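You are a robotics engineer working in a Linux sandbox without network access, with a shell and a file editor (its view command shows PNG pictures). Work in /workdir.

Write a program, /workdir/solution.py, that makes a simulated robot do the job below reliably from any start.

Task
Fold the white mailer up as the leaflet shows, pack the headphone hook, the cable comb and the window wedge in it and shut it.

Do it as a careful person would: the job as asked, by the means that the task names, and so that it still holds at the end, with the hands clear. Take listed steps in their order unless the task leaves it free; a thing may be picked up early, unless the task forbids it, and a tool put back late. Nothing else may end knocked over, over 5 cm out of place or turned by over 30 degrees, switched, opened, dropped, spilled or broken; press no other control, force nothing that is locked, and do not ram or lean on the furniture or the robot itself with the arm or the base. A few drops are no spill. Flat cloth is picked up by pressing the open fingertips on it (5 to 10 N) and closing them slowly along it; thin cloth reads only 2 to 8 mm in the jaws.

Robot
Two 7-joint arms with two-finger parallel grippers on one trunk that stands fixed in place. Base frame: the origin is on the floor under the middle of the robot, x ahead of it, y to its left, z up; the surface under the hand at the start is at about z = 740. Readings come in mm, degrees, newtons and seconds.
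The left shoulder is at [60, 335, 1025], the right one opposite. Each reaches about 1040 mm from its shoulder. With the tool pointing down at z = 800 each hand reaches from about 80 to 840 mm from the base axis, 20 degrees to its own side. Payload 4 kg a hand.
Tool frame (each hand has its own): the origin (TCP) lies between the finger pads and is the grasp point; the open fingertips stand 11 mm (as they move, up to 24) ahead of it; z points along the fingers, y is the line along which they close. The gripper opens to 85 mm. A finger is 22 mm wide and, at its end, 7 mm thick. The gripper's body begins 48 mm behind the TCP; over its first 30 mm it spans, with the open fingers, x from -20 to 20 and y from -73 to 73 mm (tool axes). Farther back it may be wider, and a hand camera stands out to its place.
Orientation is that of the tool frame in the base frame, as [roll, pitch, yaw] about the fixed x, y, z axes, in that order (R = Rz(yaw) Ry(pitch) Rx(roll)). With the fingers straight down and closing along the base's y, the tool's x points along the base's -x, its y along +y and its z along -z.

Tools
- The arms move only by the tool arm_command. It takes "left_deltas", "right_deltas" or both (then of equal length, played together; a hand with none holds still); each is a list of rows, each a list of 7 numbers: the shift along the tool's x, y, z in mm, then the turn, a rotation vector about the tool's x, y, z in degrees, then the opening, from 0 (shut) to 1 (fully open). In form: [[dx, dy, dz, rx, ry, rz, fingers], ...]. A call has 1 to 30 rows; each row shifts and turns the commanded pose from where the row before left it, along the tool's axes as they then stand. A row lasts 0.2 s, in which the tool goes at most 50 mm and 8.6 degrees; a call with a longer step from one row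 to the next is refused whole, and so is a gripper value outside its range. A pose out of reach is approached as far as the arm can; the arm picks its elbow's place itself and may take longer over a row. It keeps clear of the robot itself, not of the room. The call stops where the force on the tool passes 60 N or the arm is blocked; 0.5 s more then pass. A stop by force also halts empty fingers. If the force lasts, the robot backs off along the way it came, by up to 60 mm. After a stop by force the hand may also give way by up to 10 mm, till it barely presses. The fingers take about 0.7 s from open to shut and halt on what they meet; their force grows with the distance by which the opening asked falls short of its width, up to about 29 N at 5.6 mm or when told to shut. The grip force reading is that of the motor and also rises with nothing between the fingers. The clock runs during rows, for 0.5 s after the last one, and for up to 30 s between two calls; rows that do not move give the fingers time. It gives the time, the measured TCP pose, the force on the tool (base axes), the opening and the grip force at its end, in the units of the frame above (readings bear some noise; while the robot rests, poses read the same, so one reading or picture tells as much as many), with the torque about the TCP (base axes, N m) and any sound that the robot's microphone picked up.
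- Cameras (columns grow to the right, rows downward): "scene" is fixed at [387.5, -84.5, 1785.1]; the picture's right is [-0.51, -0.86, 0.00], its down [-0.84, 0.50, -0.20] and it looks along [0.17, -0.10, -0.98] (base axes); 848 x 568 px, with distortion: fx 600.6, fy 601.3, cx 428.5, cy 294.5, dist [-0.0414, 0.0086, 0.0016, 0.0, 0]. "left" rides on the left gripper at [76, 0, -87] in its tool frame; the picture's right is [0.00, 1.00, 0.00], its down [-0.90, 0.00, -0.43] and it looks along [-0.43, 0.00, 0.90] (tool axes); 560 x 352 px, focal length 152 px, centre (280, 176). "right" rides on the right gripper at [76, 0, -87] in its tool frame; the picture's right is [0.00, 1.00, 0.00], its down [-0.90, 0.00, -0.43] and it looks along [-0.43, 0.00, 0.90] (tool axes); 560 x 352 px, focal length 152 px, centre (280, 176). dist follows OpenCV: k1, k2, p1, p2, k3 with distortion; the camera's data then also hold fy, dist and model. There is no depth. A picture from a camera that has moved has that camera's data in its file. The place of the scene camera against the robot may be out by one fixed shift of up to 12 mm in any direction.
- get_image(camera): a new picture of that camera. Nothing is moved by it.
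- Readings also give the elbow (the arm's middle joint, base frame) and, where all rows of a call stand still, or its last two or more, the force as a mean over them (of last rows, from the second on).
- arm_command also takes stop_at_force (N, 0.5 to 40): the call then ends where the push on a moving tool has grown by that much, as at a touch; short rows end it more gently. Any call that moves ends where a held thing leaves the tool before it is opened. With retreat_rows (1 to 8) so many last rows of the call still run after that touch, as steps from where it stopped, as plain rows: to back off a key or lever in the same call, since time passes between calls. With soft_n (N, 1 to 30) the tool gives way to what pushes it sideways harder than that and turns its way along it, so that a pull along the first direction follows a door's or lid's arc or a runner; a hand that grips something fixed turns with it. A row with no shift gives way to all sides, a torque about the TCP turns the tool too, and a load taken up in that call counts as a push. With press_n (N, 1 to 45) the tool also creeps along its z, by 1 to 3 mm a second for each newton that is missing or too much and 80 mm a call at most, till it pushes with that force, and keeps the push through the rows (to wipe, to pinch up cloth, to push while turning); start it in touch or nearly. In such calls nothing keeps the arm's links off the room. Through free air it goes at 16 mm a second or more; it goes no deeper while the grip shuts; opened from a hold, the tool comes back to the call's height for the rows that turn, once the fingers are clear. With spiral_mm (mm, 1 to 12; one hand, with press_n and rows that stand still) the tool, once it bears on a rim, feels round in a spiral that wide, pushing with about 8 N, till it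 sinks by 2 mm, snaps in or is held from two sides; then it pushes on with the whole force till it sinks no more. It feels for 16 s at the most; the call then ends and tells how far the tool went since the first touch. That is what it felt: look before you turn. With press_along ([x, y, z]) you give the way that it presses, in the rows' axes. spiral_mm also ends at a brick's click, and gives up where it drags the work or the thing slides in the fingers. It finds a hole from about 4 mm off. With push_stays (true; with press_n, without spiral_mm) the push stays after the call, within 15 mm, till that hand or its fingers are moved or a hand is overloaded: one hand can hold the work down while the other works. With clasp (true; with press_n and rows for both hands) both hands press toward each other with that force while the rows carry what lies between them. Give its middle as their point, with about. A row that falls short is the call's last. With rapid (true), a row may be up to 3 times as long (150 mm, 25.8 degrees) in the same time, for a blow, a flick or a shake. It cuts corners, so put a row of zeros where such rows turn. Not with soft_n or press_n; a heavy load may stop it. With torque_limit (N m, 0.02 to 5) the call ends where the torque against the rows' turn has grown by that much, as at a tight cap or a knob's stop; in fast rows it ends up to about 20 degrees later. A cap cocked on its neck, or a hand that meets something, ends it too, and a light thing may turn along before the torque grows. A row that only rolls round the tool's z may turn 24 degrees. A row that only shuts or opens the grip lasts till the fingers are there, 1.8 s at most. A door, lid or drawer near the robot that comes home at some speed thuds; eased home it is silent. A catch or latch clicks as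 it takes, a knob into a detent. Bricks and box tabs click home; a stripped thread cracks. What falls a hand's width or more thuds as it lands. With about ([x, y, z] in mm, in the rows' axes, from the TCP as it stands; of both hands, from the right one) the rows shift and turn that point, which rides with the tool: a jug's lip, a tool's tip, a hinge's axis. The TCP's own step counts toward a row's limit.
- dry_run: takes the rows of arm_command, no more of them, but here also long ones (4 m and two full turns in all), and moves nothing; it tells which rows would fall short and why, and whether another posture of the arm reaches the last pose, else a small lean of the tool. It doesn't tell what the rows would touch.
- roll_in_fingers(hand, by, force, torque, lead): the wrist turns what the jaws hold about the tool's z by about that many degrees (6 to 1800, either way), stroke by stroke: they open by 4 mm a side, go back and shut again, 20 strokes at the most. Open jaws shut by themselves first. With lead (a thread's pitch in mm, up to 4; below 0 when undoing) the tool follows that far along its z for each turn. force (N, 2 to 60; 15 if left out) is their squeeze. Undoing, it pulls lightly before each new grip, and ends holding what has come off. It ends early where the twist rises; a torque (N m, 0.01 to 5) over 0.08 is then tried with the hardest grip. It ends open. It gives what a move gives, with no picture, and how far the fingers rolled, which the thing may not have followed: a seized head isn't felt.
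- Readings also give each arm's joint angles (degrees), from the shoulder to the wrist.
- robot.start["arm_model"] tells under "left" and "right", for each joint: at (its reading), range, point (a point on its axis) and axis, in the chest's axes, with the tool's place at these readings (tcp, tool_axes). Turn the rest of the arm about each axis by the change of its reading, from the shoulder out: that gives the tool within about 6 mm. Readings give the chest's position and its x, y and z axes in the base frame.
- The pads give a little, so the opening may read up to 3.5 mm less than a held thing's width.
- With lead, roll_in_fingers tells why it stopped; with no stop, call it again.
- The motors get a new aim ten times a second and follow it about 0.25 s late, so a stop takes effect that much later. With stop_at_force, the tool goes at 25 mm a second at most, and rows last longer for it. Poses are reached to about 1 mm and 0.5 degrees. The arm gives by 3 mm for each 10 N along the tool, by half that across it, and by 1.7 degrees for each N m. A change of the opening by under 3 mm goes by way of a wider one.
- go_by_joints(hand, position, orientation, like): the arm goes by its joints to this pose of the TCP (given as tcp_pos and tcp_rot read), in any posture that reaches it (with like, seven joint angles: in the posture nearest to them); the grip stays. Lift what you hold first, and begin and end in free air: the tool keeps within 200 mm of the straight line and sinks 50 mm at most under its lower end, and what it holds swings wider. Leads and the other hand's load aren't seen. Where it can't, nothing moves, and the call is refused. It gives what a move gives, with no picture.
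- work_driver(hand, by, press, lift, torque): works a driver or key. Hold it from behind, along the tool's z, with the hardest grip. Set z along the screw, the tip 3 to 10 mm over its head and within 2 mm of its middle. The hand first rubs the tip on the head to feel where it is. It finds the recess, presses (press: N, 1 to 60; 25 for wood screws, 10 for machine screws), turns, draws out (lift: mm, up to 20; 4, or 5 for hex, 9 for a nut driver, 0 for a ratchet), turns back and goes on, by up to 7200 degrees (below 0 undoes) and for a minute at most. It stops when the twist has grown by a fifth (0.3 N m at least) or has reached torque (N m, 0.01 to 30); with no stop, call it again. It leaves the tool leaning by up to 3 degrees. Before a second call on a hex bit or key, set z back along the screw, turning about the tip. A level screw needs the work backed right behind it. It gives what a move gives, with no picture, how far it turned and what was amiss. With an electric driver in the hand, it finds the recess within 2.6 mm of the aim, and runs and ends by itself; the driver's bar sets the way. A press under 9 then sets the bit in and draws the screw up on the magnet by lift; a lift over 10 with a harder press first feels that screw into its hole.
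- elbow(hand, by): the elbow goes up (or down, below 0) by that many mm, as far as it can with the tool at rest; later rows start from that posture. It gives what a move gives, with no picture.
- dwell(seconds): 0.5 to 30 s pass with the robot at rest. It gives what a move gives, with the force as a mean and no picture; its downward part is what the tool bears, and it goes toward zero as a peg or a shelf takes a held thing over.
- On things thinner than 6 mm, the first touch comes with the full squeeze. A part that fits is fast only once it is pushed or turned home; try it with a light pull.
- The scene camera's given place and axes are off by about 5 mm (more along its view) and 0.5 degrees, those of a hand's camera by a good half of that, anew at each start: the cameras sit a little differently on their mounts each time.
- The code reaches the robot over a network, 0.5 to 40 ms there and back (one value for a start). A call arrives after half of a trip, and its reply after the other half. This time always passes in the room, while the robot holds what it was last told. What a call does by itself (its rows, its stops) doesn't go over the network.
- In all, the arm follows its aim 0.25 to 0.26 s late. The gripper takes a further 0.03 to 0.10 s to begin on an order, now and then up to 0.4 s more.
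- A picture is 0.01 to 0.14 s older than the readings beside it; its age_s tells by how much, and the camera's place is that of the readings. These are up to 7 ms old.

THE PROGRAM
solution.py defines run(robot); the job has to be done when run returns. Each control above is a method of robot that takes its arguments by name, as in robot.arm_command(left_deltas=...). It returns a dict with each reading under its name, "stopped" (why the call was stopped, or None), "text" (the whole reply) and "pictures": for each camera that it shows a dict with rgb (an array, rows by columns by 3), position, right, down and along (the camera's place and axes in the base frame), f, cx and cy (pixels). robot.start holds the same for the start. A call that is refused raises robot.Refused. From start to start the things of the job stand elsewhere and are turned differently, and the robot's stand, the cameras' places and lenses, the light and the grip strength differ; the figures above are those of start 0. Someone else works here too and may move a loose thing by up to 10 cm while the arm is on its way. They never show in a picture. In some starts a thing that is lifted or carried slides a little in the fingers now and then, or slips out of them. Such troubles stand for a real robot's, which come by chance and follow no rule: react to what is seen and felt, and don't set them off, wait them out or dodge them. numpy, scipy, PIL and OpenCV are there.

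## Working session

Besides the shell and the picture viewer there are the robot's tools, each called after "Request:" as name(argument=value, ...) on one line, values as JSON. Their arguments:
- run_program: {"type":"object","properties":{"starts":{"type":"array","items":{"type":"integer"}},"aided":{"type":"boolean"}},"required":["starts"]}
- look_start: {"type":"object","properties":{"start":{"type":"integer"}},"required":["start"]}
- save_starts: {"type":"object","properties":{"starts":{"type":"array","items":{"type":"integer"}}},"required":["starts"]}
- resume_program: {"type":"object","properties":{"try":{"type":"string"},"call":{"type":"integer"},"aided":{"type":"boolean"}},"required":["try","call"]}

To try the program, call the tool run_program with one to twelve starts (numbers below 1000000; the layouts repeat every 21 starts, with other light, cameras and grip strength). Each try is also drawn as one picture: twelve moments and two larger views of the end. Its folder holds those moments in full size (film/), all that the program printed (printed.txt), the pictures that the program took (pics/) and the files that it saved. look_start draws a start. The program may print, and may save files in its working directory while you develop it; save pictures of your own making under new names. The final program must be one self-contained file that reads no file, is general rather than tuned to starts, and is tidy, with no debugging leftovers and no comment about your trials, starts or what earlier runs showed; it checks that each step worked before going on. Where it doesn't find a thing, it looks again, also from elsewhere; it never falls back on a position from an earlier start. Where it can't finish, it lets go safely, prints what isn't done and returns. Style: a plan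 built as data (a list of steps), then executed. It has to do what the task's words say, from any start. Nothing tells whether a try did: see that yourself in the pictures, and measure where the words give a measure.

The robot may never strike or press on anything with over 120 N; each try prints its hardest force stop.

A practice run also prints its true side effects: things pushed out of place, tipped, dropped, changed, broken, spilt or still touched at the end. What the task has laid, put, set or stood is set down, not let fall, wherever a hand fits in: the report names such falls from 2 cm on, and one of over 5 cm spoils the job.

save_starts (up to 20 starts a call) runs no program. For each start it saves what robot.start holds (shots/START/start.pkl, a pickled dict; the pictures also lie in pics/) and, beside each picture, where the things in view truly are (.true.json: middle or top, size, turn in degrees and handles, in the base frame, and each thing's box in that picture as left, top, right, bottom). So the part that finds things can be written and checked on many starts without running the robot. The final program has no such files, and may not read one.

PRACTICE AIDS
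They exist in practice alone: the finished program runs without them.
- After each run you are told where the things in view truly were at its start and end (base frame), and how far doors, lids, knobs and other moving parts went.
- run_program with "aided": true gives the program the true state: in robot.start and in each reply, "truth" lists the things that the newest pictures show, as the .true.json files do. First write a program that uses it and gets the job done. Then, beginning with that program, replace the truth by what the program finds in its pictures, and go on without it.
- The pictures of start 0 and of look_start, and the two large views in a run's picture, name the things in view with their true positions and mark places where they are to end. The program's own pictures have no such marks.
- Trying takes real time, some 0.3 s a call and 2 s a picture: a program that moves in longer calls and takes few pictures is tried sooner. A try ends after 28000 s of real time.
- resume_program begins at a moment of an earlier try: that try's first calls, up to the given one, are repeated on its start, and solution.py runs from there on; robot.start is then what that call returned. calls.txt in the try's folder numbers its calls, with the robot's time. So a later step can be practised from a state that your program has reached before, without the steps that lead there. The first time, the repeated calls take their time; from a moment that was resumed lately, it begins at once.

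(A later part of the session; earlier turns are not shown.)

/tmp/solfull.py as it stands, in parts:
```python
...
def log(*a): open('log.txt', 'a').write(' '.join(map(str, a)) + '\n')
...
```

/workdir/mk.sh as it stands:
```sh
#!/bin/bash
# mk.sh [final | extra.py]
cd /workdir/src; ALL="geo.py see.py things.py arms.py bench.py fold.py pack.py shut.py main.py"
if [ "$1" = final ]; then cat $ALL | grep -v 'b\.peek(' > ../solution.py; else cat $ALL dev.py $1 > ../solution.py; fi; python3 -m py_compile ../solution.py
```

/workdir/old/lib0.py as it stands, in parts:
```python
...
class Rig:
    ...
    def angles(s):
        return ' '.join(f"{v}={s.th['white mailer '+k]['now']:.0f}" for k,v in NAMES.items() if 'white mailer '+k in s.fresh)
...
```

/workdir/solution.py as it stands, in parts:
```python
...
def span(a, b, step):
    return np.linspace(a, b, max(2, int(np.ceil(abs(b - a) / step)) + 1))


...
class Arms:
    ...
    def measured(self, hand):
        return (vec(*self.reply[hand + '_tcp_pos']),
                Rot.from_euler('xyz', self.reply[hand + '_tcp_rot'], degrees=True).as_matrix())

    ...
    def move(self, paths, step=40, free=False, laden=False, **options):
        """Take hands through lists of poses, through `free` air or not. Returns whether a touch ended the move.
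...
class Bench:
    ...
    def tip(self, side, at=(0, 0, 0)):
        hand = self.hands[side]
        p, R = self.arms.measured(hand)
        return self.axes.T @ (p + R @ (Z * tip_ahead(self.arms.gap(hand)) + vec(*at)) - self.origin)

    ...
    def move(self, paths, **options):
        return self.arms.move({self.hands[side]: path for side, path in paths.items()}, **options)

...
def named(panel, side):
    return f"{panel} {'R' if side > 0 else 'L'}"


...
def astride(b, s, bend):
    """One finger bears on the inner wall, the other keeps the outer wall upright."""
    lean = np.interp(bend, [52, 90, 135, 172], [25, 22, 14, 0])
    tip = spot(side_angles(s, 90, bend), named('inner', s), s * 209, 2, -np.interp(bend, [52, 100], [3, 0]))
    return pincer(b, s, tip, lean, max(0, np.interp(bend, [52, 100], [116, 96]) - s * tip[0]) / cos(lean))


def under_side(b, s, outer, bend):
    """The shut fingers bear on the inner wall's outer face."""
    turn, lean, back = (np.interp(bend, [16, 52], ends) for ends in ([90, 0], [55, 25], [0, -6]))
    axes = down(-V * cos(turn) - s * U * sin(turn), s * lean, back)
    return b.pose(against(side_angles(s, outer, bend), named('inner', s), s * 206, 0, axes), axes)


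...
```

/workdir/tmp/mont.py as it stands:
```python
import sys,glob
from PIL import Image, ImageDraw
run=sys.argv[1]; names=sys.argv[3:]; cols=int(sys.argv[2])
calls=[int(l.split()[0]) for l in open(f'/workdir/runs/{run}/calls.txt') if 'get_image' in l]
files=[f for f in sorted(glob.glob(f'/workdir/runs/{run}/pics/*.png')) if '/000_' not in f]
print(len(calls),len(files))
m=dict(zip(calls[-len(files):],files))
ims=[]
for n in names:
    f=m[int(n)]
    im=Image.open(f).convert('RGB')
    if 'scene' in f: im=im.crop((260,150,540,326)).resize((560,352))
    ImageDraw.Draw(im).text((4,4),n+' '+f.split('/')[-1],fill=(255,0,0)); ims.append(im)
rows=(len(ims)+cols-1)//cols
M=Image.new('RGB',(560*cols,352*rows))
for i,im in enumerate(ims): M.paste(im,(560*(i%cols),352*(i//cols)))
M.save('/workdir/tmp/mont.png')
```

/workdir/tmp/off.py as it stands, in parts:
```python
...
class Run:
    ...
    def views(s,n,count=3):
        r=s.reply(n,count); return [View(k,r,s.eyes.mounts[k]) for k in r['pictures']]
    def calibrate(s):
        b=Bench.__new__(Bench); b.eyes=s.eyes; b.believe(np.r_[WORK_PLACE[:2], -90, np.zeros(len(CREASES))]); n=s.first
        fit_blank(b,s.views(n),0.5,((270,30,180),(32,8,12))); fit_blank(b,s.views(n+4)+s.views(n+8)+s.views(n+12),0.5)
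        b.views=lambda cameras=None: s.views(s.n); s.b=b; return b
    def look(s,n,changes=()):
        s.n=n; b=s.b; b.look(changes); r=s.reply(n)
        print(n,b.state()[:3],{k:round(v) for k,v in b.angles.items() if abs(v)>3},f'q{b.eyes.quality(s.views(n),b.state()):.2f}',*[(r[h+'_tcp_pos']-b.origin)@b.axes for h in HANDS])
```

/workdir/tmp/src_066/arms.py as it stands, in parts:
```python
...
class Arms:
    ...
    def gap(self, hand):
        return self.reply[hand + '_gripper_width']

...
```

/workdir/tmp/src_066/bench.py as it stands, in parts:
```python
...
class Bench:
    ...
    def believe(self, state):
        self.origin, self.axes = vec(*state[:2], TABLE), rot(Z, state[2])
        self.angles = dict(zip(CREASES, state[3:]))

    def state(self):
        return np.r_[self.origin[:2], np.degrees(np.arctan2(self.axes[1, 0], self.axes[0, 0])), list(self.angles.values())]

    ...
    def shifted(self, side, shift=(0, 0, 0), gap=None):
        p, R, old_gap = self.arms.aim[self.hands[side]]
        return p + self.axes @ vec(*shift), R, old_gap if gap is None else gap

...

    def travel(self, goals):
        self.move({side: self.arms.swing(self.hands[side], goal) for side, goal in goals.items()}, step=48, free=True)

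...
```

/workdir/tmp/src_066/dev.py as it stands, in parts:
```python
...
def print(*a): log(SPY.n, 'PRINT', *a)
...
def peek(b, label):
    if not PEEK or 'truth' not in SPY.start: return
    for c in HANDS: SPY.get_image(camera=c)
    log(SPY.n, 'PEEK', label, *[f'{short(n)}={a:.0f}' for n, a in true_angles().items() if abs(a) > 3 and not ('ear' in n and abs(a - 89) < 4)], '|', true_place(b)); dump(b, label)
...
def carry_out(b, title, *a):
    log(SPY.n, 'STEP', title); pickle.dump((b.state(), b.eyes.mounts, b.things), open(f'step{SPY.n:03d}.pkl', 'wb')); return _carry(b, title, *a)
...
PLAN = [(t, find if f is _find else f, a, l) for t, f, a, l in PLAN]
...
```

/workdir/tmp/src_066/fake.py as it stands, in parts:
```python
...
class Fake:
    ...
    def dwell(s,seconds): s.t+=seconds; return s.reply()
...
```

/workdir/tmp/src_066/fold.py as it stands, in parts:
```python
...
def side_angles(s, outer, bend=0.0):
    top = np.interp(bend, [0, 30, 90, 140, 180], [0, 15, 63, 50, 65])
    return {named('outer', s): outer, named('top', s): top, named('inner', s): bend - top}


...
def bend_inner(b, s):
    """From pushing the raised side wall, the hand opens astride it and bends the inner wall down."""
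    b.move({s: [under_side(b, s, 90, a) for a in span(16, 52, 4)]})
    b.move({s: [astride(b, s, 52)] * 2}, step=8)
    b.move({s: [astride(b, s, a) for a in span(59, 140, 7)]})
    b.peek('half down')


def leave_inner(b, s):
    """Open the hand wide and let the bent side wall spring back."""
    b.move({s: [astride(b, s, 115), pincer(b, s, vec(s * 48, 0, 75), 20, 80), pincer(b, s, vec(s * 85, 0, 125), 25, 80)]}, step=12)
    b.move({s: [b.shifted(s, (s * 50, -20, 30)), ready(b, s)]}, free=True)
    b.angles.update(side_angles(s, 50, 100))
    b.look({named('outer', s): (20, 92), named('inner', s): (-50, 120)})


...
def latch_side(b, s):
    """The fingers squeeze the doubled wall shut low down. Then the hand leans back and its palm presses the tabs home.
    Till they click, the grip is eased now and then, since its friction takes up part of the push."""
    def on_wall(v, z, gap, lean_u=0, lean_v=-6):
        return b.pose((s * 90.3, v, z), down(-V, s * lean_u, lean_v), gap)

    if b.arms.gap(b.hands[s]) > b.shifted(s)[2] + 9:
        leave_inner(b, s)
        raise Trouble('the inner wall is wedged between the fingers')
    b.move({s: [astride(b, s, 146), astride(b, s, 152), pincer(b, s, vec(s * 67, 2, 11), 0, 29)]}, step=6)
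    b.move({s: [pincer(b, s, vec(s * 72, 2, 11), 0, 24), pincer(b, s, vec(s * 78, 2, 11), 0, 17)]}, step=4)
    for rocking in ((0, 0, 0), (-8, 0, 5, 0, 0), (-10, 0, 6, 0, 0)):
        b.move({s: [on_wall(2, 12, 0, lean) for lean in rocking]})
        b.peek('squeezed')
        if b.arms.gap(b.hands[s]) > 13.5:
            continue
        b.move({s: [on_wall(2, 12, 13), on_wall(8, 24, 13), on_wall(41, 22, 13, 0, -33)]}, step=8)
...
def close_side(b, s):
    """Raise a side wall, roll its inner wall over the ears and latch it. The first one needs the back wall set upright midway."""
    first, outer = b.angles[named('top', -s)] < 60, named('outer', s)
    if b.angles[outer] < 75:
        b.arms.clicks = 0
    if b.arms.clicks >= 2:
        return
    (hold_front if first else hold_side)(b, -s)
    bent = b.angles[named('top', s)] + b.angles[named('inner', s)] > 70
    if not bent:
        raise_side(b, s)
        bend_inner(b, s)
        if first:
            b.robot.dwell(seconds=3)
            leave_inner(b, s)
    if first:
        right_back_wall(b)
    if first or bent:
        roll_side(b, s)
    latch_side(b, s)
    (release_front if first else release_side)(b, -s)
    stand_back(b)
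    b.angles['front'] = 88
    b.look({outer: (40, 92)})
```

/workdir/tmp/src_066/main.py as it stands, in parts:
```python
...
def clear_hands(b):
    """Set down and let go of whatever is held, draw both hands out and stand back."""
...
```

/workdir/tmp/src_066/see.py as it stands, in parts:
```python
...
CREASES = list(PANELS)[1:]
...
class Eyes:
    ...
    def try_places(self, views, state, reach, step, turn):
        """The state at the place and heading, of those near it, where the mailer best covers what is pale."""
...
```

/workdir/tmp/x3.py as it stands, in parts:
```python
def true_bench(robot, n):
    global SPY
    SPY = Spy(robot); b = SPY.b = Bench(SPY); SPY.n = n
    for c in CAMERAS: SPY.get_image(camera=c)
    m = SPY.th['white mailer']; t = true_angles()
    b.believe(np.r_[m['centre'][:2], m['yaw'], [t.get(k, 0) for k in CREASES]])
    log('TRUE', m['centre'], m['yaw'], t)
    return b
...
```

```bash
cd /workdir; awk '$2>250{printf "%s:%s ", $1,substr($4,1,3)}' runs/066_start528/calls.txt | sed -E 's/([0-9]+):get [0-9]+:get [0-9]+:get/\1:G3/g; s/[0-9]+:arm/a/g' | cut -c1-1300; echo; cat tmp/x2.py
```

```text
a a a 195:G3 a 199:elb a a a a 204:G3 a a 209:dwe a a a a 214:dwe a a a a a a 221:G3 a a a a 228:G3 a a a a a a a 238:G3 a a a a 245:G3 a a a 251:G3 a a a a a a a 261:G3 a a a 267:dwe a a 270:G3 a a a a a 278:G3 a a a a a a a a a a a a a a a a 297:G3 a a a a 304:G3 a a a 310:G3 a a a a a 318:G3 a a a a 325:G3 a a a a 332:G3 a a a 338:G3 a a a a a 346:G3 a a a a 353:G3 a a a a 360:G3 a a a 366:G3 a a a a a a a a a a a a a a a a a a a a a a a a a a a a a a a a a a a a a a a a a a a a a a a a a a a a a a a 424:G3 a a a a 431:G3 a a a a 438:G3 a a a a a a a a a a a a a a a a a a a a a a a a a a a a a a a a a a a a a a a a a a a a a a a a a a a a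 a a a a 497:G3 a a a a 


def true_bench(robot, n):
    global SPY
    SPY = Spy(robot); b = SPY.b = Bench(SPY); SPY.n = n
    for c in CAMERAS: SPY.get_image(camera=c)
    m = SPY.th['white mailer']; t = true_angles()
    b.believe(np.r_[m['centre'][:2], m['yaw'], [t.get(k, 0) for k in CREASES]])
    log('TRUE', m['centre'], m['yaw'], t)
    return b
def run(robot):
    b = true_bench(robot, 273); s = 1
    def pushing(outer):
        lean, gap = np.interp(outer, [45, 90], [55, 20]), np.interp(outer, [45, 90], [80, 56])
        tip = spot(side_angles(s, outer), named('outer', s), s * 135, 0, -1)
        return pincer(b, s, tip - s * gap * vec(cos(lean), 0, -s * sin(lean)), lean, gap)
    try:
        p, R, gap = pushing(45); q, Q = b.arms.measured('right')
        turn = Rot.from_matrix(Q @ R.T).as_rotvec(degrees=True)
        log('hand off', b.axes.T @ (q - p - b.axes @ vec(60, 0, 40)), turn)
        b.axes = rot(Z, turn[2]) @ b.axes
        b.origin = b.origin + (q - pushing(45)[0] - b.axes @ vec(60, 0, 40)) * vec(1, 1, 0)
        log('believed', b.state()[:3])
        p, R, gap = pushing(45)
        b.move({s: [(p + b.axes @ vec(s * 30, 0, 0), R, gap)]}, free=True)
        A = span(45, 90, 8)
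        for part in (A[:3], A[3:5], A[5:]):
            b.move({s: [pushing(a) for a in part]}, step=15); b.peek(f'push {part[-1]:.0f}')
        for a in span(105, 140, 7):
            b.move({s: [astride(b, s, a)]}); b.peek(f'astride {a:.0f}')
        b.move({s: [astride(b, s, 146), astride(b, s, 152), pincer(b, s, vec(s * 67, 2, 11), 0, 29)]}, step=6); b.peek('low')
    except Exception: log(SPY.n, 'Error', traceback.format_exc()[-900:])
```

```bash
cd /workdir && python3 tmp/mont.py 066_start528 3 297 298 299 304 305 306 310 311 312 318 319 320 && cat > tmp/y4.py <<'E'
exec(open('/workdir/tmp/off.py').read())
r=Run('066_start528'); b=r.calibrate()
a={'front':88,'back':86,'lid':0,'wing R':10,'outer L':48}
for s in 'RL':
    for k in ('front ear','back ear'): a[f'{k} {s}']=90
for k in ('outer','top','inner'): a[f'{k} R']=90
b.believe(np.r_[560,0,-90,[a.get(k,0) for k in CREASES]]); v=r.views(297); b.believe(b.eyes.try_places(v,b.eyes.try_places(v,b.state(),120,20,30),24,8,10))
r.look(297,{'outer R':(40,92),'outer L':(20,70)}); r.look(304); b.angles.update({'top L':7,'inner L':7}); r.look(310,{'outer L':90})
b.angles.update(side_angles(-1,50,100)); r.look(318,{'outer L':(20,92),'inner L':(-50,120)})
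E
python3 tmp/y4.py | sed "s/'//g"
```

```text
153 153
297 [563.3  -7.3 -91.9] {front: 89, back: 89, front ear R: 90, back ear R: 90, outer R: 90, top R: 90, inner R: 90, wing R: 10, front ear L: 91, back ear L: 90, outer L: 43} q0.73 [-219.7  -79.5  193.6] [220.7 -76.4 192.6]
304 [588.3  -7.  -92. ] {front: 89, back: 88, front ear R: 90, back ear R: 90, outer R: 88, top R: 90, inner R: 90, wing R: 10, front ear L: 91, back ear L: 90, outer L: 42} q0.71 [-218.1 -104.   193.7] [90.6  4.6 56.4]
310 [587.7  -7.2 -91.9] {front: 90, back: 87, front ear R: 91, back ear R: 90, outer R: 88, top R: 90, inner R: 90, wing R: 10, front ear L: 92, back ear L: 90, outer L: 90, top L: 7, inner L: 7} q0.60 [-106.9   -0.5  127. ] [90.5  4.8 56.1]
318 [587.2  -6.6 -91.9] {front: 90, back: 88, front ear R: 93, back ear R: 90, outer R: 89, top R: 90, inner R: 90, wing R: 10, front ear L: 92, back ear L: 90, outer L: 49, top L: 60, inner L: 9} q0.68 [-219.   -79.8  193.3] [90.6  5.  56.1]
```

View /workdir/tmp/mont.png

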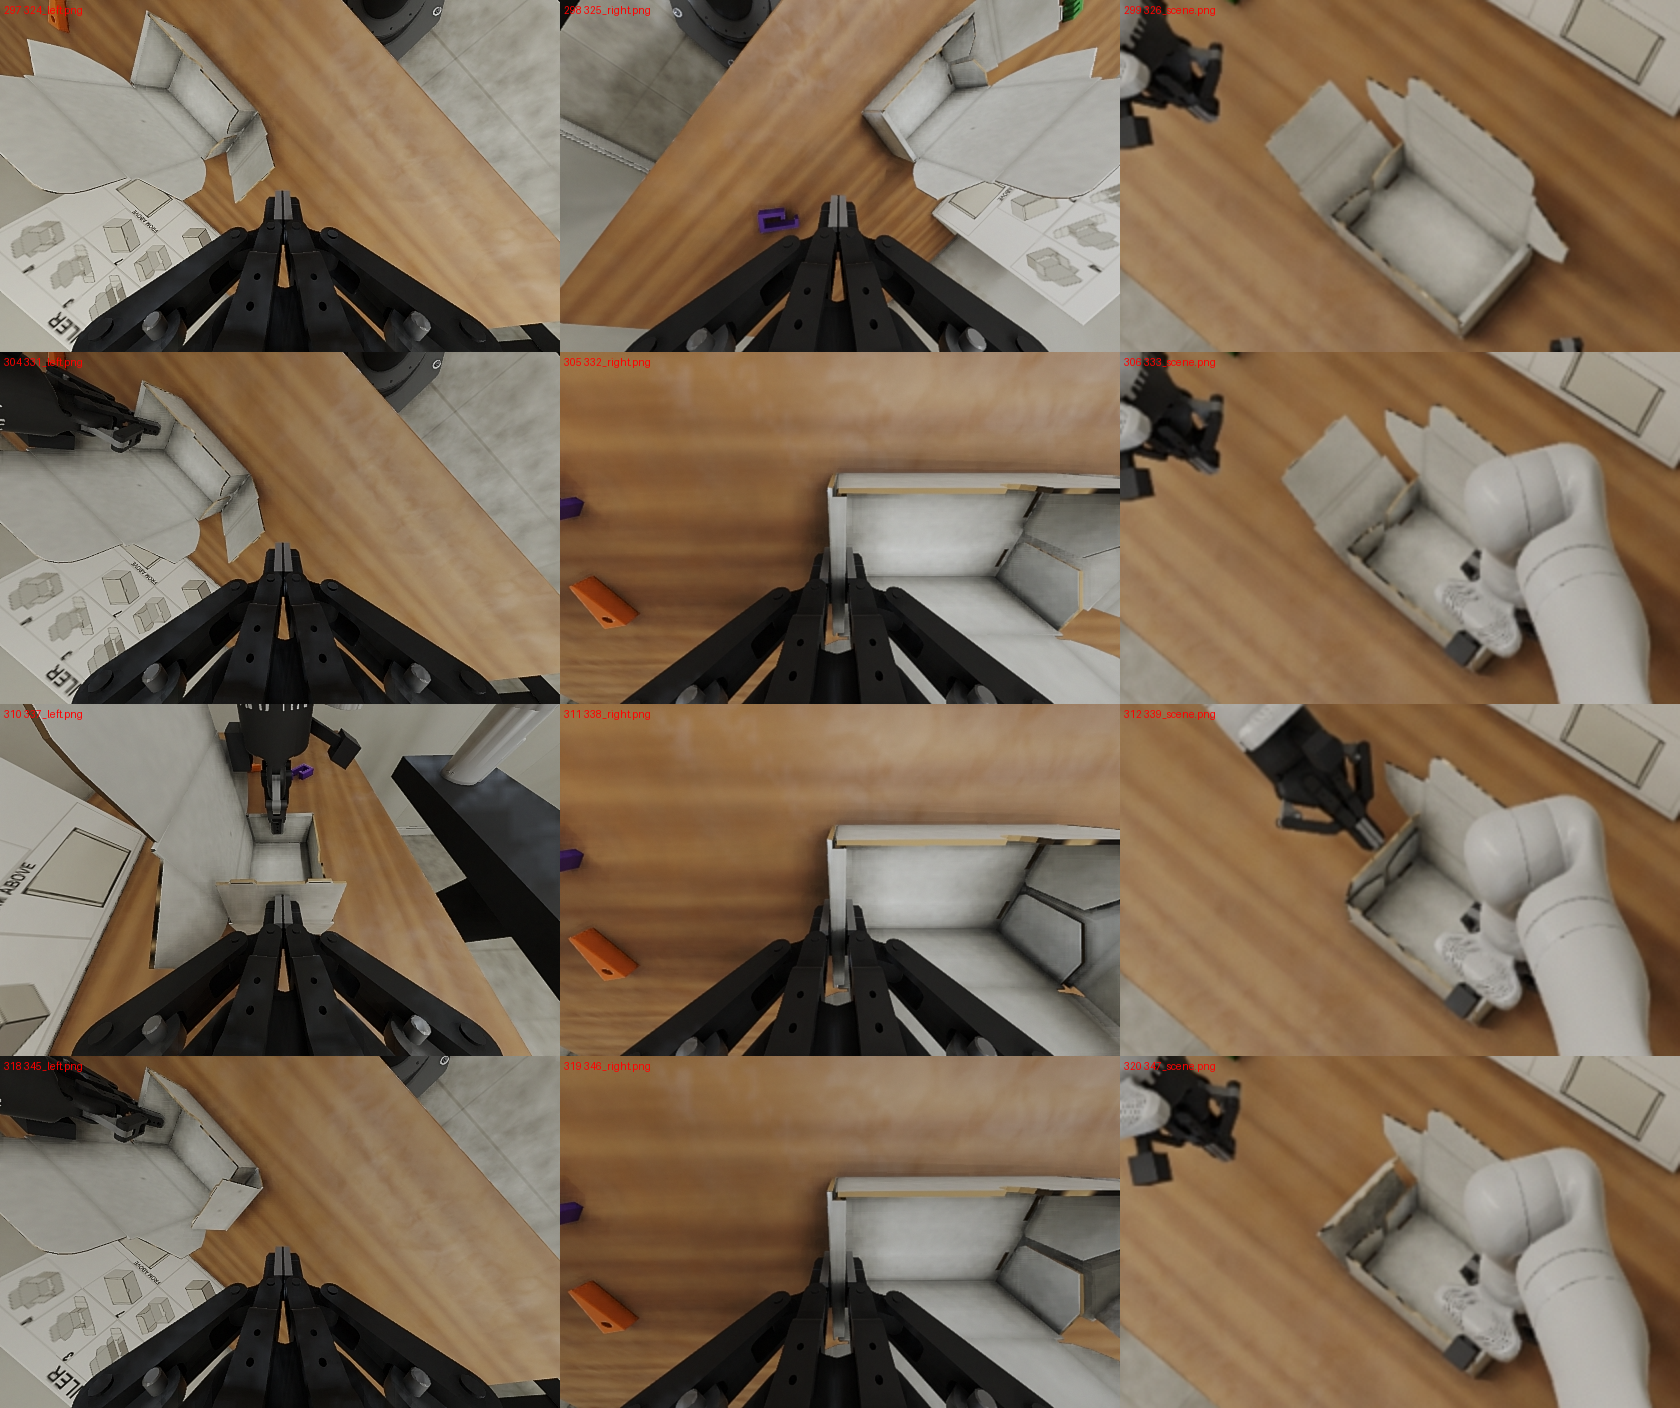

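```bash
cd /workdir && for d in runs/062_* runs/053_start10[1-4]; do python3 - $d <<'E'
import sys,re
L=open(sys.argv[1]+'/log.txt').read().split('\n')
i=[k for k,l in enumerate(L) if 'STEP roll the left wall' in l][0]
pre=[l for l in L[:i] if 'LOOK' in l][-1]
f=lambda l: re.sub(r'\s+',' ',re.sub(r'q0.*| \w+E?[RL]=9\d| wR=\d+','',l.split('LOOK')[1].split(' ',2)[2]))
looks=[l for l in L[i:i+14] if 'LOOK' in l]
hs=[l for l in L[i:i+8] if ' hold_side t=' in l][-1]
bi=[l for l in L[i:i+30] if 'bend_inner t=' in l][-1]
g=lambda l: re.sub(r' e\[[^]]*\]','',l.split('|')[1])
print(sys.argv[1][-3:],f(pre),'>',f(looks[0]),g(hs),'|',g(bi))
E
done
```

```text
295 B=85 oR=88 oL=43 | [562.8 16. -91.9]  > B=84 L=-7 oL=43 | [570.8 17.2 -92.2]  + [89.4 29.4 31.7] F[-0.1 1. 1.7] g10 | - [-76.4 2.5 32.2] F[ 0.2 -0.8 2.2] g40
297 B=89 oR=89 oL=44 | [562.6 -12.2 -91.6]  > B=88 oL=43 | [587. -13.9 -92. ]  + [91.3 29.1 32.6] F[-0.3 0.4 0.8] g10 | - [-76.2 0.8 32.2] F[1.7 0.2 2.3] g40
298 B=87 oR=89 oL=42 | [563.6 8.7 -91.7]  > F=95 B=85 L=-6 oL=43 | [573.1 9.9 -92.4]  + [90.4 30. 30.8] F[0.3 0.4 1.1] g9 | - [-77.6 1.8 31.8] F[1. 0.5 2.4] g40
299 B=84 oR=88 oL=43 | [564.3 -3.8 -92.4]  > B=82 L=-5 oL=43 | [569.2 -3.1 -92.3]  + [89.3 29.1 31.8] F[-0.5 0.4 -0.2] g9 | - [-75.6 2.1 32.5] F[ 0.7 -0.3 2.4] g39
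302 B=88 oR=89 oL=42 | [560.9 10.4 -91.4]  > B=87 oL=41 | [584.4 10.6 -91.3]  + [90.1 29.1 31.4] F[ 0.1 -0.2 -0.9] g10 | - [-76. 2.6 31.3] F[0.8 0.1 2.1] g39
303 B=87 oR=89 oL=42 | [565.6 15.6 -91.5]  > B=87 oL=42 | [587.4 15.9 -91.8]  + [89.3 28.9 31.2] F[-0.3 0.3 -0.1] g10 | - [-76.4 1.9 31.9] F[0.1 1.3 2.3] g40
304 B=88 oR=88 oL=44 | [567.3 -9.6 -90.6]  > B=87 oL=44 | [590.6 -9.4 -90.8]  + [90.4 28.3 31.4] F[-0.3 0.6 -0.1] g10 | - [-76.7 3. 30.8] F[0.3 0.7 1.7] g40
307 B=89 oR=89 oL=43 | [565.8 13.3 -92.3]  > B=88 L=-3 oL=43 | [590.1 13.1 -92.7]  + [90.2 28.8 30.8] F[-0.4 -0.8 -0.6] g10 | - [-75.8 2.2 32.4] F[0.5 1.3 3.1] g40
311 B=88 oR=89 oL=42 | [560.1 -6.4 -91.4]  > B=88 oL=41 | [583.4 -6.3 -91.8]  + [89.8 28.5 30.2] F[-1. -1.1 -0.5] g10 | - [-76. 3.4 31.1] F[1.2 0.2 1.5] g40
312 B=85 oR=88 oL=42 | [563.5 14.7 -92.3]  > B=84 L=-6 oL=42 | [570.7 16.1 -92.1]  + [89.5 28.2 32.3] F[ 0.1 -0.8 0. ] g9 | - [-76. 1.7 32.1] F[ 1.2 -0.7 2.3] g40
313 B=88 oR=89 oL=45 | [567.2 12.9 -91.6]  > B=88 oL=44 | [590.2 12.7 -91.5]  + [90.1 26.9 30.8] F[ 0.3 0.1 -0.4] g9 | - [-75.6 2.5 33.2] F[-1.4 -0.2 2.7] g39
314 B=88 oR=88 oL=45 | [562.1 -8.5 -92.2]  > B=87 oL=44 | [587.4 -8.6 -92.5]  + [89.7 29.7 30.6] F[ 0.5 0.2 -0.2] g10 | - [-75.8 2.4 32. ] F[0.8 0. 2.6] g40
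101 B=88 oR=89 oL=42 | [561.3 -12.1 -92.2]  > B=87 oL=41 | [584.7 -13.6 -92.7]  + [90.7 29.3 31.3] F[-0.4 -0.2 0.5] g10 | - [-76. 1.2 30.8] F[0.9 0.1 3. ] g39
102 B=85 oR=89 oL=42 | [566.5 11.3 -91. ]  > B=83 L=-5 oL=42 | [573.3 12.3 -90.6]  + [89. 28.2 31.6] F[-0.7 -0.4 -0.7] g10 | - [-76.3 3. 32.9] F[1.9 0.1 1.3] g40
103 B=88 oR=88 oL=42 | [565.7 11.2 -90.8]  > B=86 oL=42 | [590.9 9.8 -90.8]  + [91.7 29.3 31.8] F[-0.6 -0.1 -1. ] g10 | - [-76.1 2.8 33.7] F[ 0.7 -0.2 2.4] g40
104 B=88 oR=89 oL=45 | [564.6 -8.1 -91.2]  > F=95 B=86 L=-8 oL=45 | [575.2 -7.5 -92. ]  + [90.5 29.9 31.3] F[ 0. -0.6 -0.5] g10 | - [-76.2 3. 30.6] F[ 1.4 -0.1 0.8] g39
```

```bash
cd /workdir && cat tmp/tb.py > tmp/x3.py && cat >> tmp/x3.py <<'E'
def run(robot):
    b = true_bench(robot, 312); s = -1
    try:
        b.angles.update({named('top', s): 7, named('inner', s): 7})
        log('tip', b.tip(s), 'planned', b.axes.T @ (under_side(b, s, 90, 14)[0] - b.arms.measured('left')[0]))
        b.believe(np.r_[587.7, -7.2, -91.9, b.state()[3:]])
        b.move({s: [under_side(b, s, 90, a) for a in span(16, 52, 4)]}); b.peek('52')
        b.move({s: [astride(b, s, 52)] * 2}, step=8); b.peek('open')
        A = span(59, 140, 7)
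        for i in range(0, len(A), 2):
            b.move({s: [astride(b, s, a) for a in A[i:i + 2]]}); b.peek(f'astride {A[i:i + 2][-1]:.0f}')
    except Exception: log(SPY.n, 'Error', traceback.format_exc()[-900:])
E
./mk.sh /workdir/tmp/x3.py
```

```text
(no output)
```

Request:
resume_program(try="066_start528", call=312, aided=true)

```text
start 528: the program ran to its end; ended at 460 s after 31 calls; force stops 0; side effects: od mailer right side is still touched; od mailer right inner is still touched; od mailer left inner is still touched; picture: runs/067_start528/film.png
truly, at the start (base frame, mm): white mailer middle [442.0, -50.0, 741.0], turned -81.0 degrees; headphone hook middle [517.0, -354.0, 748.0], turned -140.0 degrees; white mailer inside top [446.0, -49.0, 743.0], turned -81.0 degrees; cable comb middle [777.0, 229.0, 748.0], turned 151.0 degrees; window wedge middle [733.0, -222.0, 748.0], turned -152.0 degrees; white mailer left outer wall middle [424.0, 74.0, 741.0], turned to -0.0 degrees (shut 90.0, open 0.0); white mailer left wall top middle [418.0, 108.0, 741.0], turned to 0.0 degrees (shut 90.0, open 0.0); white mailer right inner wall middle [472.0, -242.0, 741.0], turned to 0.0 degrees (shut 90.0, open 0.0); white mailer left back ear middle [511.0, 77.0, 741.0], turned to 0.0 degrees (shut 90.0, open 0.0); white mailer left inner wall middle [413.0, 142.0, 741.0], turned to 0.0 degrees (shut 90.0, open 0.0); white mailer right wall top middle [467.0, -208.0, 741.0], turned to 0.0 degrees (shut 90.0, open 0.0); white mailer right outer wall middle [461.0, -174.0, 741.0], turned to -0.0 degrees (shut 90.0, open 0.0); white mailer left front ear middle [339.0, 51.0, 741.0], turned to -0.0 degrees (shut 90.0, open 0.0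); white mailer right front ear middle [374.0, -177.0, 741.0], turned to -0.0 degrees (shut 90.0, open 0.0); white mailer right back ear middle [545.0, -151.0, 741.0], turned to 0.0 degrees (shut 90.0, open 0.0); white mailer back wall middle [530.0, -37.0, 741.0], turned to -0.0 degrees (shut 90.0, open 0.0)
truly, at the end (base frame, mm): white mailer middle [588.0, -7.0, 742.0], turned -92.0 degrees; headphone hook middle [517.0, -354.0, 748.0], turned -140.0 degrees; white mailer inside top [592.0, -7.0, 743.0], turned -92.0 degrees; window wedge middle [667.0, -397.0, 748.0], turned -169.0 degrees; white mailer right wall top middle [584.0, -97.0, 805.0], turned to 90.6 degrees (shut 90.0, open 0.0); white mailer left wall top middle [591.0, 85.0, 804.0], turned to 98.3 degrees (shut 90.0, open 0.0); white mailer left inner wall middle [590.0, 59.0, 783.0], turned to 36.0 degrees (shut 90.0, open 0.0); white mailer right inner wall middle [585.0, -94.0, 774.0], turned to 89.8 degrees (shut 90.0, open 0.0); white mailer right outer wall middle [584.0, -100.0, 774.0], turned to 89.6 degrees (shut 90.0, open 0.0); white mailer left outer wall middle [591.0, 87.0, 773.0], turned to 88.5 degrees (shut 90.0, open 0.0); white mailer right back ear middle [617.0, -98.0, 773.0], turned to 89.5 degrees (shut 90.0, open 0.0); white mailer left front ear middle [560.0, 84.0, 772.0], turned to 89.8 degrees (shut 90.0, open 0.0); white mailer right lid wing middle [643.0, -114.0, 860.0], turned to 10.7 degrees (shut 90.0, open 0.0); white mailer left lid wing middle [654.0, 96.0, 860.0], turned to 0.8 degrees (shut 90.0, open 0.0); white mailer front wall middle [531.0, -5.0, 773.0], turned to 89.8 degrees (shut 90.0, open 0.0); white mailer back wall middle [646.0, -9.0, 773.0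], turned to 87.2 degrees (shut 90.0, open 0.0)
truly, parts that move: white mailer left outer wall turns from 90 (shut) to 0 (open) degrees: -0 at the start, -0 to 90.4 on the way, 88.5 at the end; white mailer left wall top turns from 90 (shut) to 0 (open) degrees: 0 at the start, -1.2 to 98.5 on the way, 98.3 at the end; white mailer right inner wall turns from 90 (shut) to 0 (open) degrees: 0 at the start, 0 to 121.9 on the way, 89.8 at the end; white mailer left back ear turns from 90 (shut) to 0 (open) degrees: 0 at the start, -35.7 to 157.3 on the way, 89.8 at the end; white mailer left inner wall turns from 90 (shut) to 0 (open) degrees: 0 at the start, 0 to 36 on the way, 36 at the end; white mailer right wall top turns from 90 (shut) to 0 (open) degrees: 0 at the start, 0 to 91.9 on the way, 90.6 at the end; white mailer right outer wall turns from 90 (shut) to 0 (open) degrees: -0 at the start, -0.2 to 90.4 on the way, 89.6 at the end; white mailer left front ear turns from 90 (shut) to 0 (open) degrees: -0 at the start, -2.4 to 162.8 on the way, 89.8 at the end
```

```bash
cd /workdir && sed -E 's/ [fb]e[RL]=[0-9]+//g; s/ (oR|tR|iR|wR|F)=[0-9]+//g; s/ z74[0-9] tilt.*//' runs/067_start528/log.txt | cut -c1-170
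```

```text
TRUE [587.0, -7.0, 743.0] -92.0 {'back': 87.2, 'front ear L': 91.4, 'back ear L': 90.0, 'outer L': 90.4, 'top L': 6.6, 'inner L': 5.6, 'wing L': 0.8, 'front ear R': 89.6,
tip [-87.2  -0.2 113.7] planned [-0.   0.   0.6]
316 run t=449 |- [-57.5 -0.2 100.4] e[39.6 -1.8 -5.3] F[-0.5 0.2 1.1] g0
318 PEEK 52 oL=90 tL=37 iL=12 | err[ 0.7 -0.2 -0.9]
319 run t=451 |- [-85.4 1.2 88.8] e[-25. 1.9 -16.6] F[ 0. -0.6 2.1] g67
321 PEEK open B=87 oL=90 tL=38 iL=11 | err[ 0.7 -0.2  0.1]
322 run t=453 |- [-78.3 0.9 79.1] e[ 8.3 -1.1 -9.6] F[-0.4 0.1 1. ] g69
324 PEEK astride 66 B=87 oL=90 tL=50 iL=13 | err[ 0.7 -0.2  0.1]
325 run t=454 |- [-73.8 0.3 67.2] e[ 5.7 -1.6 -10.7] F[0.5 0.3 1.1] g69
327 PEEK astride 79 B=87 oL=90 tL=63 iL=12 | err[ 0.7 -0.2  0.1]
328 run t=455 |- [-69.8 -0.4 58. ] e[ 3.9 -2.5 -7.7] F[-0.2 -1.1 1.8] g62
330 PEEK astride 93 oL=90 tL=77 iL=11 | err[ 0.7 -0.2  0.1]
331 run t=456 |- [-67.9 0.6 48.1] e[ 2.5 -1.5 -6.5] F[-0.5 -0.4 1.8] g57
333 PEEK astride 106 oL=90 tL=90 iL=10 | err[ 0.7 -0.2  0.1]
334 run t=457 |- [-70.4 1.6 40.8] e[-0.6 -0.5 -5.6] F[ 1.6 -1.6 1.7] g52
336 PEEK astride 120 oL=88 tL=98 iL=15 | err[-0.3 -0.2  0.1]
337 run t=459 |- [-73.6 1.8 35.3] e[-1.5 -0.2 -3. ] F[ 0.8 -0.1 1.7] g45 stopped in row 2 (left hand): the held thing left the tool; the commanded pose is now the measure
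338 run t=460 |- [-73.9 2.4 33.8] e[-0.3 0.6 -1.4] F[ 0.4 -1. 1.4] g44
340 PEEK astride 133 oL=88 tL=98 iL=29 | err[-0.3 -0.2  0.1]
341 run t=460 |- [-76.2 2.2 31.3] e[-1. 0.2 -1. ] F[1.5 0. 2. ] g40
343 PEEK astride 140 oL=88 tL=98 iL=36 | err[-0.3 -0.2  0.1]
```

```bash
cd /workdir && cat tmp/tb.py > tmp/x3.py && cat >> tmp/x3.py <<'E'
def run(robot):
    b = true_bench(robot, 312); s = -1
    try:
        b.angles.update({named('top', s): 7, named('inner', s): 7})
        b.believe(np.r_[587.7, -7.2, -91.9, b.state()[3:]])
        bend_inner(b, s); log('cmd gap', b.shifted(s)[2], [round(astride(b, s, a)[2], 1) for a in span(59, 140, 7)])
        for _ in range(2):
            b.arms.reply = SPY.dwell(seconds=0.5)
        b.peek('end')
    except Exception: log(SPY.n, 'Error', traceback.format_exc()[-900:])
E
./mk.sh /workdir/tmp/x3.py; sed -n 310,320p runs/066_start528/calls.txt | tr '\n' ';'; sed -n 338,346p runs/066_start528/calls.txt | tr '\n' ';'
```

```text
310 444.7 s get_image;311 444.8 s get_image;312 444.9 s get_image;313 449.5 s arm_command;314 451.1 s arm_command;315 454.8 s arm_command;316 457.1 s arm_command;317 459.2 s arm_command;318 459.2 s get_image;319 459.3 s get_image;320 459.4 s get_image;338 480.6 s get_image;339 480.6 s get_image;340 480.7 s get_image;341 486.7 s arm_command;342 488.2 s arm_command;343 491.4 s arm_command;344 493.5 s arm_command;345 495.7 s arm_command;346 495.7 s get_image;
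```

Request:
resume_program(try="066_start528", call=312, aided=true)

```text
start 528: the program ran to its end; ended at 457 s after 12 calls; force stops 0; side effects: od mailer right side is still touched; od mailer right inner is still touched; od mailer left side is still touched; od mailer left inner is still touched; picture: runs/068_start528/film.png
truly, at the start (base frame, mm): white mailer middle [442.0, -50.0, 741.0], turned -81.0 degrees; headphone hook middle [517.0, -354.0, 748.0], turned -140.0 degrees; white mailer inside top [446.0, -49.0, 743.0], turned -81.0 degrees; cable comb middle [777.0, 229.0, 748.0], turned 151.0 degrees; window wedge middle [733.0, -222.0, 748.0], turned -152.0 degrees; white mailer left outer wall middle [424.0, 74.0, 741.0], turned to -0.0 degrees (shut 90.0, open 0.0); white mailer left wall top middle [418.0, 108.0, 741.0], turned to 0.0 degrees (shut 90.0, open 0.0); white mailer right inner wall middle [472.0, -242.0, 741.0], turned to 0.0 degrees (shut 90.0, open 0.0); white mailer left back ear middle [511.0, 77.0, 741.0], turned to 0.0 degrees (shut 90.0, open 0.0); white mailer left inner wall middle [413.0, 142.0, 741.0], turned to 0.0 degrees (shut 90.0, open 0.0); white mailer right wall top middle [467.0, -208.0, 741.0], turned to 0.0 degrees (shut 90.0, open 0.0); white mailer right outer wall middle [461.0, -174.0, 741.0], turned to -0.0 degrees (shut 90.0, open 0.0); white mailer left front ear middle [339.0, 51.0, 741.0], turned to -0.0 degrees (shut 90.0, open 0.0); white mailer right front ear middle [374.0, -177.0, 741.0], turned to -0.0 degrees (shut 90.0, open 0.0); white mailer right back ear middle [545.0, -151.0, 741.0], turned to 0.0 degrees (shut 90.0, open 0.0); white mailer back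 wall middle [530.0, -37.0, 741.0], turned to -0.0 degrees (shut 90.0, open 0.0)
truly, at the end (base frame, mm): white mailer middle [587.0, -6.0, 742.0], turned -92.0 degrees; headphone hook middle [517.0, -354.0, 748.0], turned -140.0 degrees; white mailer inside top [591.0, -7.0, 743.0], turned -92.0 degrees; cable comb middle [686.0, 389.0, 748.0], turned -180.0 degrees; window wedge middle [667.0, -397.0, 748.0], turned -169.0 degrees; white mailer right wall top middle [584.0, -97.0, 805.0], turned to 90.7 degrees (shut 90.0, open 0.0); white mailer left wall top middle [590.0, 83.0, 804.0], turned to 99.0 degrees (shut 90.0, open 0.0); white mailer left inner wall middle [589.0, 57.0, 783.0], turned to 32.3 degrees (shut 90.0, open 0.0); white mailer right inner wall middle [584.0, -93.0, 774.0], turned to 89.8 degrees (shut 90.0, open 0.0); white mailer right outer wall middle [584.0, -100.0, 774.0], turned to 89.6 degrees (shut 90.0, open 0.0); white mailer left outer wall middle [590.0, 87.0, 773.0], turned to 90.0 degrees (shut 90.0, open 0.0); white mailer right back ear middle [617.0, -98.0, 773.0], turned to 89.5 degrees (shut 90.0, open 0.0); white mailer left front ear middle [559.0, 84.0, 772.0], turned to 90.3 degrees (shut 90.0, open 0.0); white mailer right lid wing middle [642.0, -113.0, 860.0], turned to 10.7 degrees (shut 90.0, open 0.0); white mailer left lid wing middle [654.0, 97.0, 860.0], turned to 0.8 degrees (shut 90.0, open 0.0); white mailer back wall middle [645.0, -8.0, 773.0], turned to 87.2 degrees (shut 90.0, open 0.0)
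truly, parts that move: white mailer left outer wall turns from 90 (shut) to 0 (open) degrees: -0 at the start, -0 to 90.4 on the way, 90 at the end; white mailer left wall top turns from 90 (shut) to 0 (open) degrees: 0 at the start, 0 to 99 on the way, 99 at the end; white mailer right inner wall turns from 90 (shut) to 0 (open) degrees: 0 at the start, 0 to 89.8 on the way, 89.8 at the end; white mailer left back ear turns from 90 (shut) to 0 (open) degrees: 0 at the start, 0 to 90.1 on the way, 89.6 at the end; white mailer left inner wall turns from 90 (shut) to 0 (open) degrees: 0 at the start, 0 to 32.3 on the way, 32.3 at the end; white mailer right wall top turns from 90 (shut) to 0 (open) degrees: 0 at the start, 0 to 90.7 on the way, 90.7 at the end; white mailer right outer wall turns from 90 (shut) to 0 (open) degrees: -0 at the start, -0 to 90 on the way, 89.6 at the end; white mailer left front ear turns from 90 (shut) to 0 (open) degrees: -0 at the start, -0 to 91.4 on the way, 90.3 at the end
```

```bash
cd /workdir && sed -E 's/ [fb]e[RL]=[0-9]+//g; s/ (oR|tR|iR|wR|F)=[0-9]+//g; s/ z74[0-9] tilt.*//' runs/068_start528/log.txt | tail -n +2 | cut -c1-260
```

```text
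316 bend_inner t=449 |- [-57.6 -0.2 100.5] e[39.5 -1.8 -5.2] F[-0.9 0.5 1.9] g0
317 bend_inner t=451 |- [-85.7 1.4 88.6] e[-25.3 2.1 -16.8] F[-0.6 -0.5 2.5] g67
318 bend_inner t=455 |- [-76.2 2.3 34.5] e[ 12.9 -0. -49.9] F[1.1 0.9 0.4] g55
320 PEEK half down B=87 oL=90 tL=99 iL=28 | err[ 0.7 -1.2  0.1]
cmd gap 39.6201313558917 [np.float64(67.4), np.float64(68.0), np.float64(67.8), np.float64(66.9), np.float64(65.1), np.float64(62.2), np.float64(58.2), np.float64(56.3), np.float64(54.0), np.float64(51.2), np.float64(47.9), np.float64(44.0), np.float64(39.6)]
321 run t=456 |+ [89.3 4.7 31.4] e[-1. -0.5 -0.2] F[-2.3 -0.1 0.6] g9 |- [-75.3 2.4 32.4] e[1.3 0.5 1.6] F[ 1.9 -0.2 0.9] g41
322 run t=457 |+ [89.4 4.7 31.4] e[-0.9 -0.5 -0.2] F[-2.7 0.2 0. ] g9 |- [-75.4 2.5 32.3] e[1.1 0.6 1.5] F[ 1.9 -0.8 1.1] g41
324 PEEK end B=87 oL=90 tL=99 iL=32 | err[ 0.7 -1.2  0.1]
```

```bash
cd /workdir; grep -h "LOOK leave_inner" runs/062_*/log.txt runs/052_*/log.txt runs/059_*/log.txt | grep -oE "oR=[0-9/?]+ tR=[-0-9/?]+( iR=[-0-9/?]+)?" | tr '\n' ';'; echo; grep -h -E "roll_side t=" runs/062_start*/log.txt | awk 'NR%4==0' | grep -oE "F\[.*" | tr '\n' ';'; echo; grep -h -E "bend_inner t=" runs/062_start*/log.txt runs/053_start*/log.txt| awk 'NR%3==0' | grep -oE " g[0-9]+" | tr '\n' ' '; echo; sed -n '/^def bend_inner/,/^def latch_side/p' src/fold.py | head -5; python3 tmp/mont.py 066_start528 3 338 339 340 346 347 348 366 367 368
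```

```text
oR=48 tR=59 iR=27;oR=48 tR=59 iR=23;oR=49 tR=59 iR=29;oR=48 tR=60 iR=26;oR=49 tR=60 iR=26;oR=48 tR=60 iR=26;oR=48 tR=59 iR=30;oR=49 tR=59 iR=25;oR=48 tR=59 iR=27;oR=48 tR=59 iR=26;oR=49 tR=60 iR=22;oR=48 tR=59 iR=26;oR=48? tR=59? iR=28/54;oR=48? tR=59? iR=26?;oR=48? tR=59? iR=26?;oR=48? tR=59? iR=27/51;oR=48? tR=59? iR=25/52;oR=49? tR=59? iR=25?;
F[-1.1 -0.6 1.7] g40;F[ 0. -1. 1.7] g40;F[-1.7 0.4 0.7] g40;F[-0.3 -0.3 0.5] g40;F[0.8 0.2 2.1] g38;F[-1.3 0.2 0.5] g40;F[-0.7 0.7 1.2] g40;F[-0.8 0.7 0.2] g40;F[-2.2 -0.8 0.8] g40;F[-0. 0.2 1.6] g39;F[-0. 0.3 -0.2] g40;F[-0.3 -0.3 1.2] g41;
 g41  g67  g67  g66  g67  g66  g66  g0  g0  g0  g0  g0  g0  g0  g0  g0  g0  g0  g0  g40  g40  g40  g39  g40  g40  g40  g39  g40  g67  g67  g67  g67  g66  g67  g0  g0  g0  g0  g0  g0  g0  g0  g0  g0  g0 
def bend_inner(b, s):
    """From pushing the raised side wall, the hand opens astride it and bends the inner wall down."""
    b.move({s: [under_side(b, s, 90, a) for a in span(16, 52, 4)]})
    b.move({s: [astride(b, s, 52)] * 2}, step=8)
    b.move({s: [astride(b, s, a) for a in span(59, 140, 7)]})
153 153
```

```bash
cd /workdir && python3 - <<'E'
p='src/fold.py'; s=open(p).read()
s=s.replace('''    if b.arms.gap(b.hands[s]) > b.shifted(s)[2] + 9:
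        leave_inner(b, s)
''','''    if b.held_open(s, 9):
        leave_inner(b, s)
''')
s=s.replace("b.angles[named('inner', s)] > 70","b.angles[named('inner', s)] > 40")
open(p,'w').write(s)
p='src/bench.py'; s=open(p).read()
s=s.replace('''    def travel(self, goals):''','''    def held_open(self, side, by):
        """Whether something keeps the fingers so much wider than asked, once they have had time to get there."""
        def wider():
            return self.arms.gap(self.hands[side]) > self.shifted(side)[2] + by

        if wider():
            self.move({side: [self.shifted(side)] * 6})
        return wider()

    def travel(self, goals):''')
open(p,'w').write(s)
E
diff -r tmp/src_066 src -x __pycache__; cat tmp/tb.py > tmp/x3.py && cat >> tmp/x3.py <<'E'
def run(robot):
    b = true_bench(robot, 312); s = -1
    try:
        b.angles.update({named('top', s): 7, named('inner', s): 7})
        b.believe(np.r_[587.7, -7.2, -91.9, b.state()[3:]])
        b.angles.update({k: 90 for k in CREASES if 'ear' in k or k in ('front', 'outer R', 'top R', 'inner R')})
        bend_inner(b, s); log('held_open', b.held_open(s, 9))
        leave_inner(b, s); clear_hands(b)
        step = [p for p in PLAN if p[0] == 'roll the left wall in'][0]
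        b.attempt = 1
        b.look({name: (-10, 104) for name in step[3]})
        log('RESULT', carry_out(b, *step))
    except Exception: log(SPY.n, 'Error', traceback.format_exc()[-900:])
E
./mk.sh /workdir/tmp/x3.py
```

```text
diff -r -x __pycache__ tmp/src_066/bench.py src/bench.py
71a72,80
>     def held_open(self, side, by):
>         """Whether something keeps the fingers so much wider than asked, once they have had time to get there."""
>         def wider():
>             return self.arms.gap(self.hands[side]) > self.shifted(side)[2] + by
> 
>         if wider():
>             self.move({side: [self.shifted(side)] * 6})
>         return wider()
> 
diff -r -x __pycache__ tmp/src_066/fold.py src/fold.py
458c458
<     if b.arms.gap(b.hands[s]) > b.shifted(s)[2] + 9:
---
>     if b.held_open(s, 9):
495c495
<     bent = b.angles[named('top', s)] + b.angles[named('inner', s)] > 70
---
>     bent = b.angles[named('top', s)] + b.angles[named('inner', s)] > 40
```

Request:
resume_program(try="066_start528", call=312, aided=true)

```text
start 528: the program ran to its end; ended at 504 s after 52 calls; force stops 0; side effects: none; picture: runs/069_start528/film.png
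truly, at the start (base frame, mm): white mailer middle [442.0, -50.0, 741.0], turned -81.0 degrees; headphone hook middle [517.0, -354.0, 748.0], turned -140.0 degrees; white mailer inside top [446.0, -49.0, 743.0], turned -81.0 degrees; cable comb middle [777.0, 229.0, 748.0], turned 151.0 degrees; window wedge middle [733.0, -222.0, 748.0], turned -152.0 degrees; white mailer left outer wall middle [424.0, 74.0, 741.0], turned to -0.0 degrees (shut 90.0, open 0.0); white mailer left wall top middle [418.0, 108.0, 741.0], turned to 0.0 degrees (shut 90.0, open 0.0); white mailer right inner wall middle [472.0, -242.0, 741.0], turned to 0.0 degrees (shut 90.0, open 0.0); white mailer left back ear middle [511.0, 77.0, 741.0], turned to 0.0 degrees (shut 90.0, open 0.0); white mailer left inner wall middle [413.0, 142.0, 741.0], turned to 0.0 degrees (shut 90.0, open 0.0); white mailer right wall top middle [467.0, -208.0, 741.0], turned to 0.0 degrees (shut 90.0, open 0.0); white mailer right outer wall middle [461.0, -174.0, 741.0], turned to -0.0 degrees (shut 90.0, open 0.0); white mailer left front ear middle [339.0, 51.0, 741.0], turned to -0.0 degrees (shut 90.0, open 0.0); white mailer right front ear middle [374.0, -177.0, 741.0], turned to -0.0 degrees (shut 90.0, open 0.0); white mailer right back ear middle [545.0, -151.0, 741.0], turned to 0.0 degrees (shut 90.0, open 0.0); white mailer back wall middle [530.0, -37.0, 741.0], turned to -0.0 degrees (shut 90.0, open 0.0)
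truly, at the end (base frame, mm): white mailer middle [595.0, -7.0, 741.0], turned -90.0 degrees; headphone hook middle [517.0, -354.0, 748.0], turned -140.0 degrees; white mailer inside top [599.0, -7.0, 743.0], turned -90.0 degrees; cable comb middle [686.0, 389.0, 748.0], turned -180.0 degrees; window wedge middle [667.0, -397.0, 748.0], turned -169.0 degrees; white mailer left lid wing middle [661.0, 98.0, 859.0], turned to 0.7 degrees (shut 90.0, open 0.0); white mailer right wall top middle [595.0, -98.0, 805.0], turned to 87.7 degrees (shut 90.0, open 0.0); white mailer right lid wing middle [657.0, -112.0, 860.0], turned to 10.4 degrees (shut 90.0, open 0.0); white mailer left wall top middle [595.0, 83.0, 804.0], turned to 93.3 degrees (shut 90.0, open 0.0); white mailer right outer wall middle [595.0, -101.0, 773.0], turned to 89.5 degrees (shut 90.0, open 0.0); white mailer left outer wall middle [595.0, 86.0, 773.0], turned to 89.6 degrees (shut 90.0, open 0.0); white mailer right inner wall middle [595.0, -94.0, 774.0], turned to 91.6 degrees (shut 90.0, open 0.0); white mailer left inner wall middle [595.0, 79.0, 773.0], turned to 86.0 degrees (shut 90.0, open 0.0); white mailer left back ear middle [629.0, 83.0, 773.0], turned to 89.5 degrees (shut 90.0, open 0.0); white mailer right back ear middle [629.0, -98.0, 773.0], turned to 89.5 degrees (shut 90.0, open 0.0); white mailer tuck flap middle [669.0, -7.0, 941.0], turned to 0.0 degrees (shut 90.0, open 0.0)
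truly, parts that move: white mailer left outer wall turns from 90 (shut) to 0 (open) degrees: -0 at the start, -0 to 90.4 on the way, 89.6 at the end; white mailer left wall top turns from 90 (shut) to 0 (open) degrees: 0 at the start, 0 to 99.3 on the way, 93.3 at the end; white mailer right inner wall turns from 90 (shut) to 0 (open) degrees: 0 at the start, 0 to 91.6 on the way, 91.6 at the end; white mailer left back ear turns from 90 (shut) to 0 (open) degrees: 0 at the start, 0 to 90.1 on the way, 89.5 at the end; white mailer left inner wall turns from 90 (shut) to 0 (open) degrees: 0 at the start, 0 to 108.8 on the way, 86 at the end; white mailer right wall top turns from 90 (shut) to 0 (open) degrees: 0 at the start, 0 to 90.7 on the way, 87.7 at the end; white mailer right outer wall turns from 90 (shut) to 0 (open) degrees: -0 at the start, -0 to 90 on the way, 89.5 at the end; white mailer left front ear turns from 90 (shut) to 0 (open) degrees: -0 at the start, -0 to 91.4 on the way, 89.5 at the end
```

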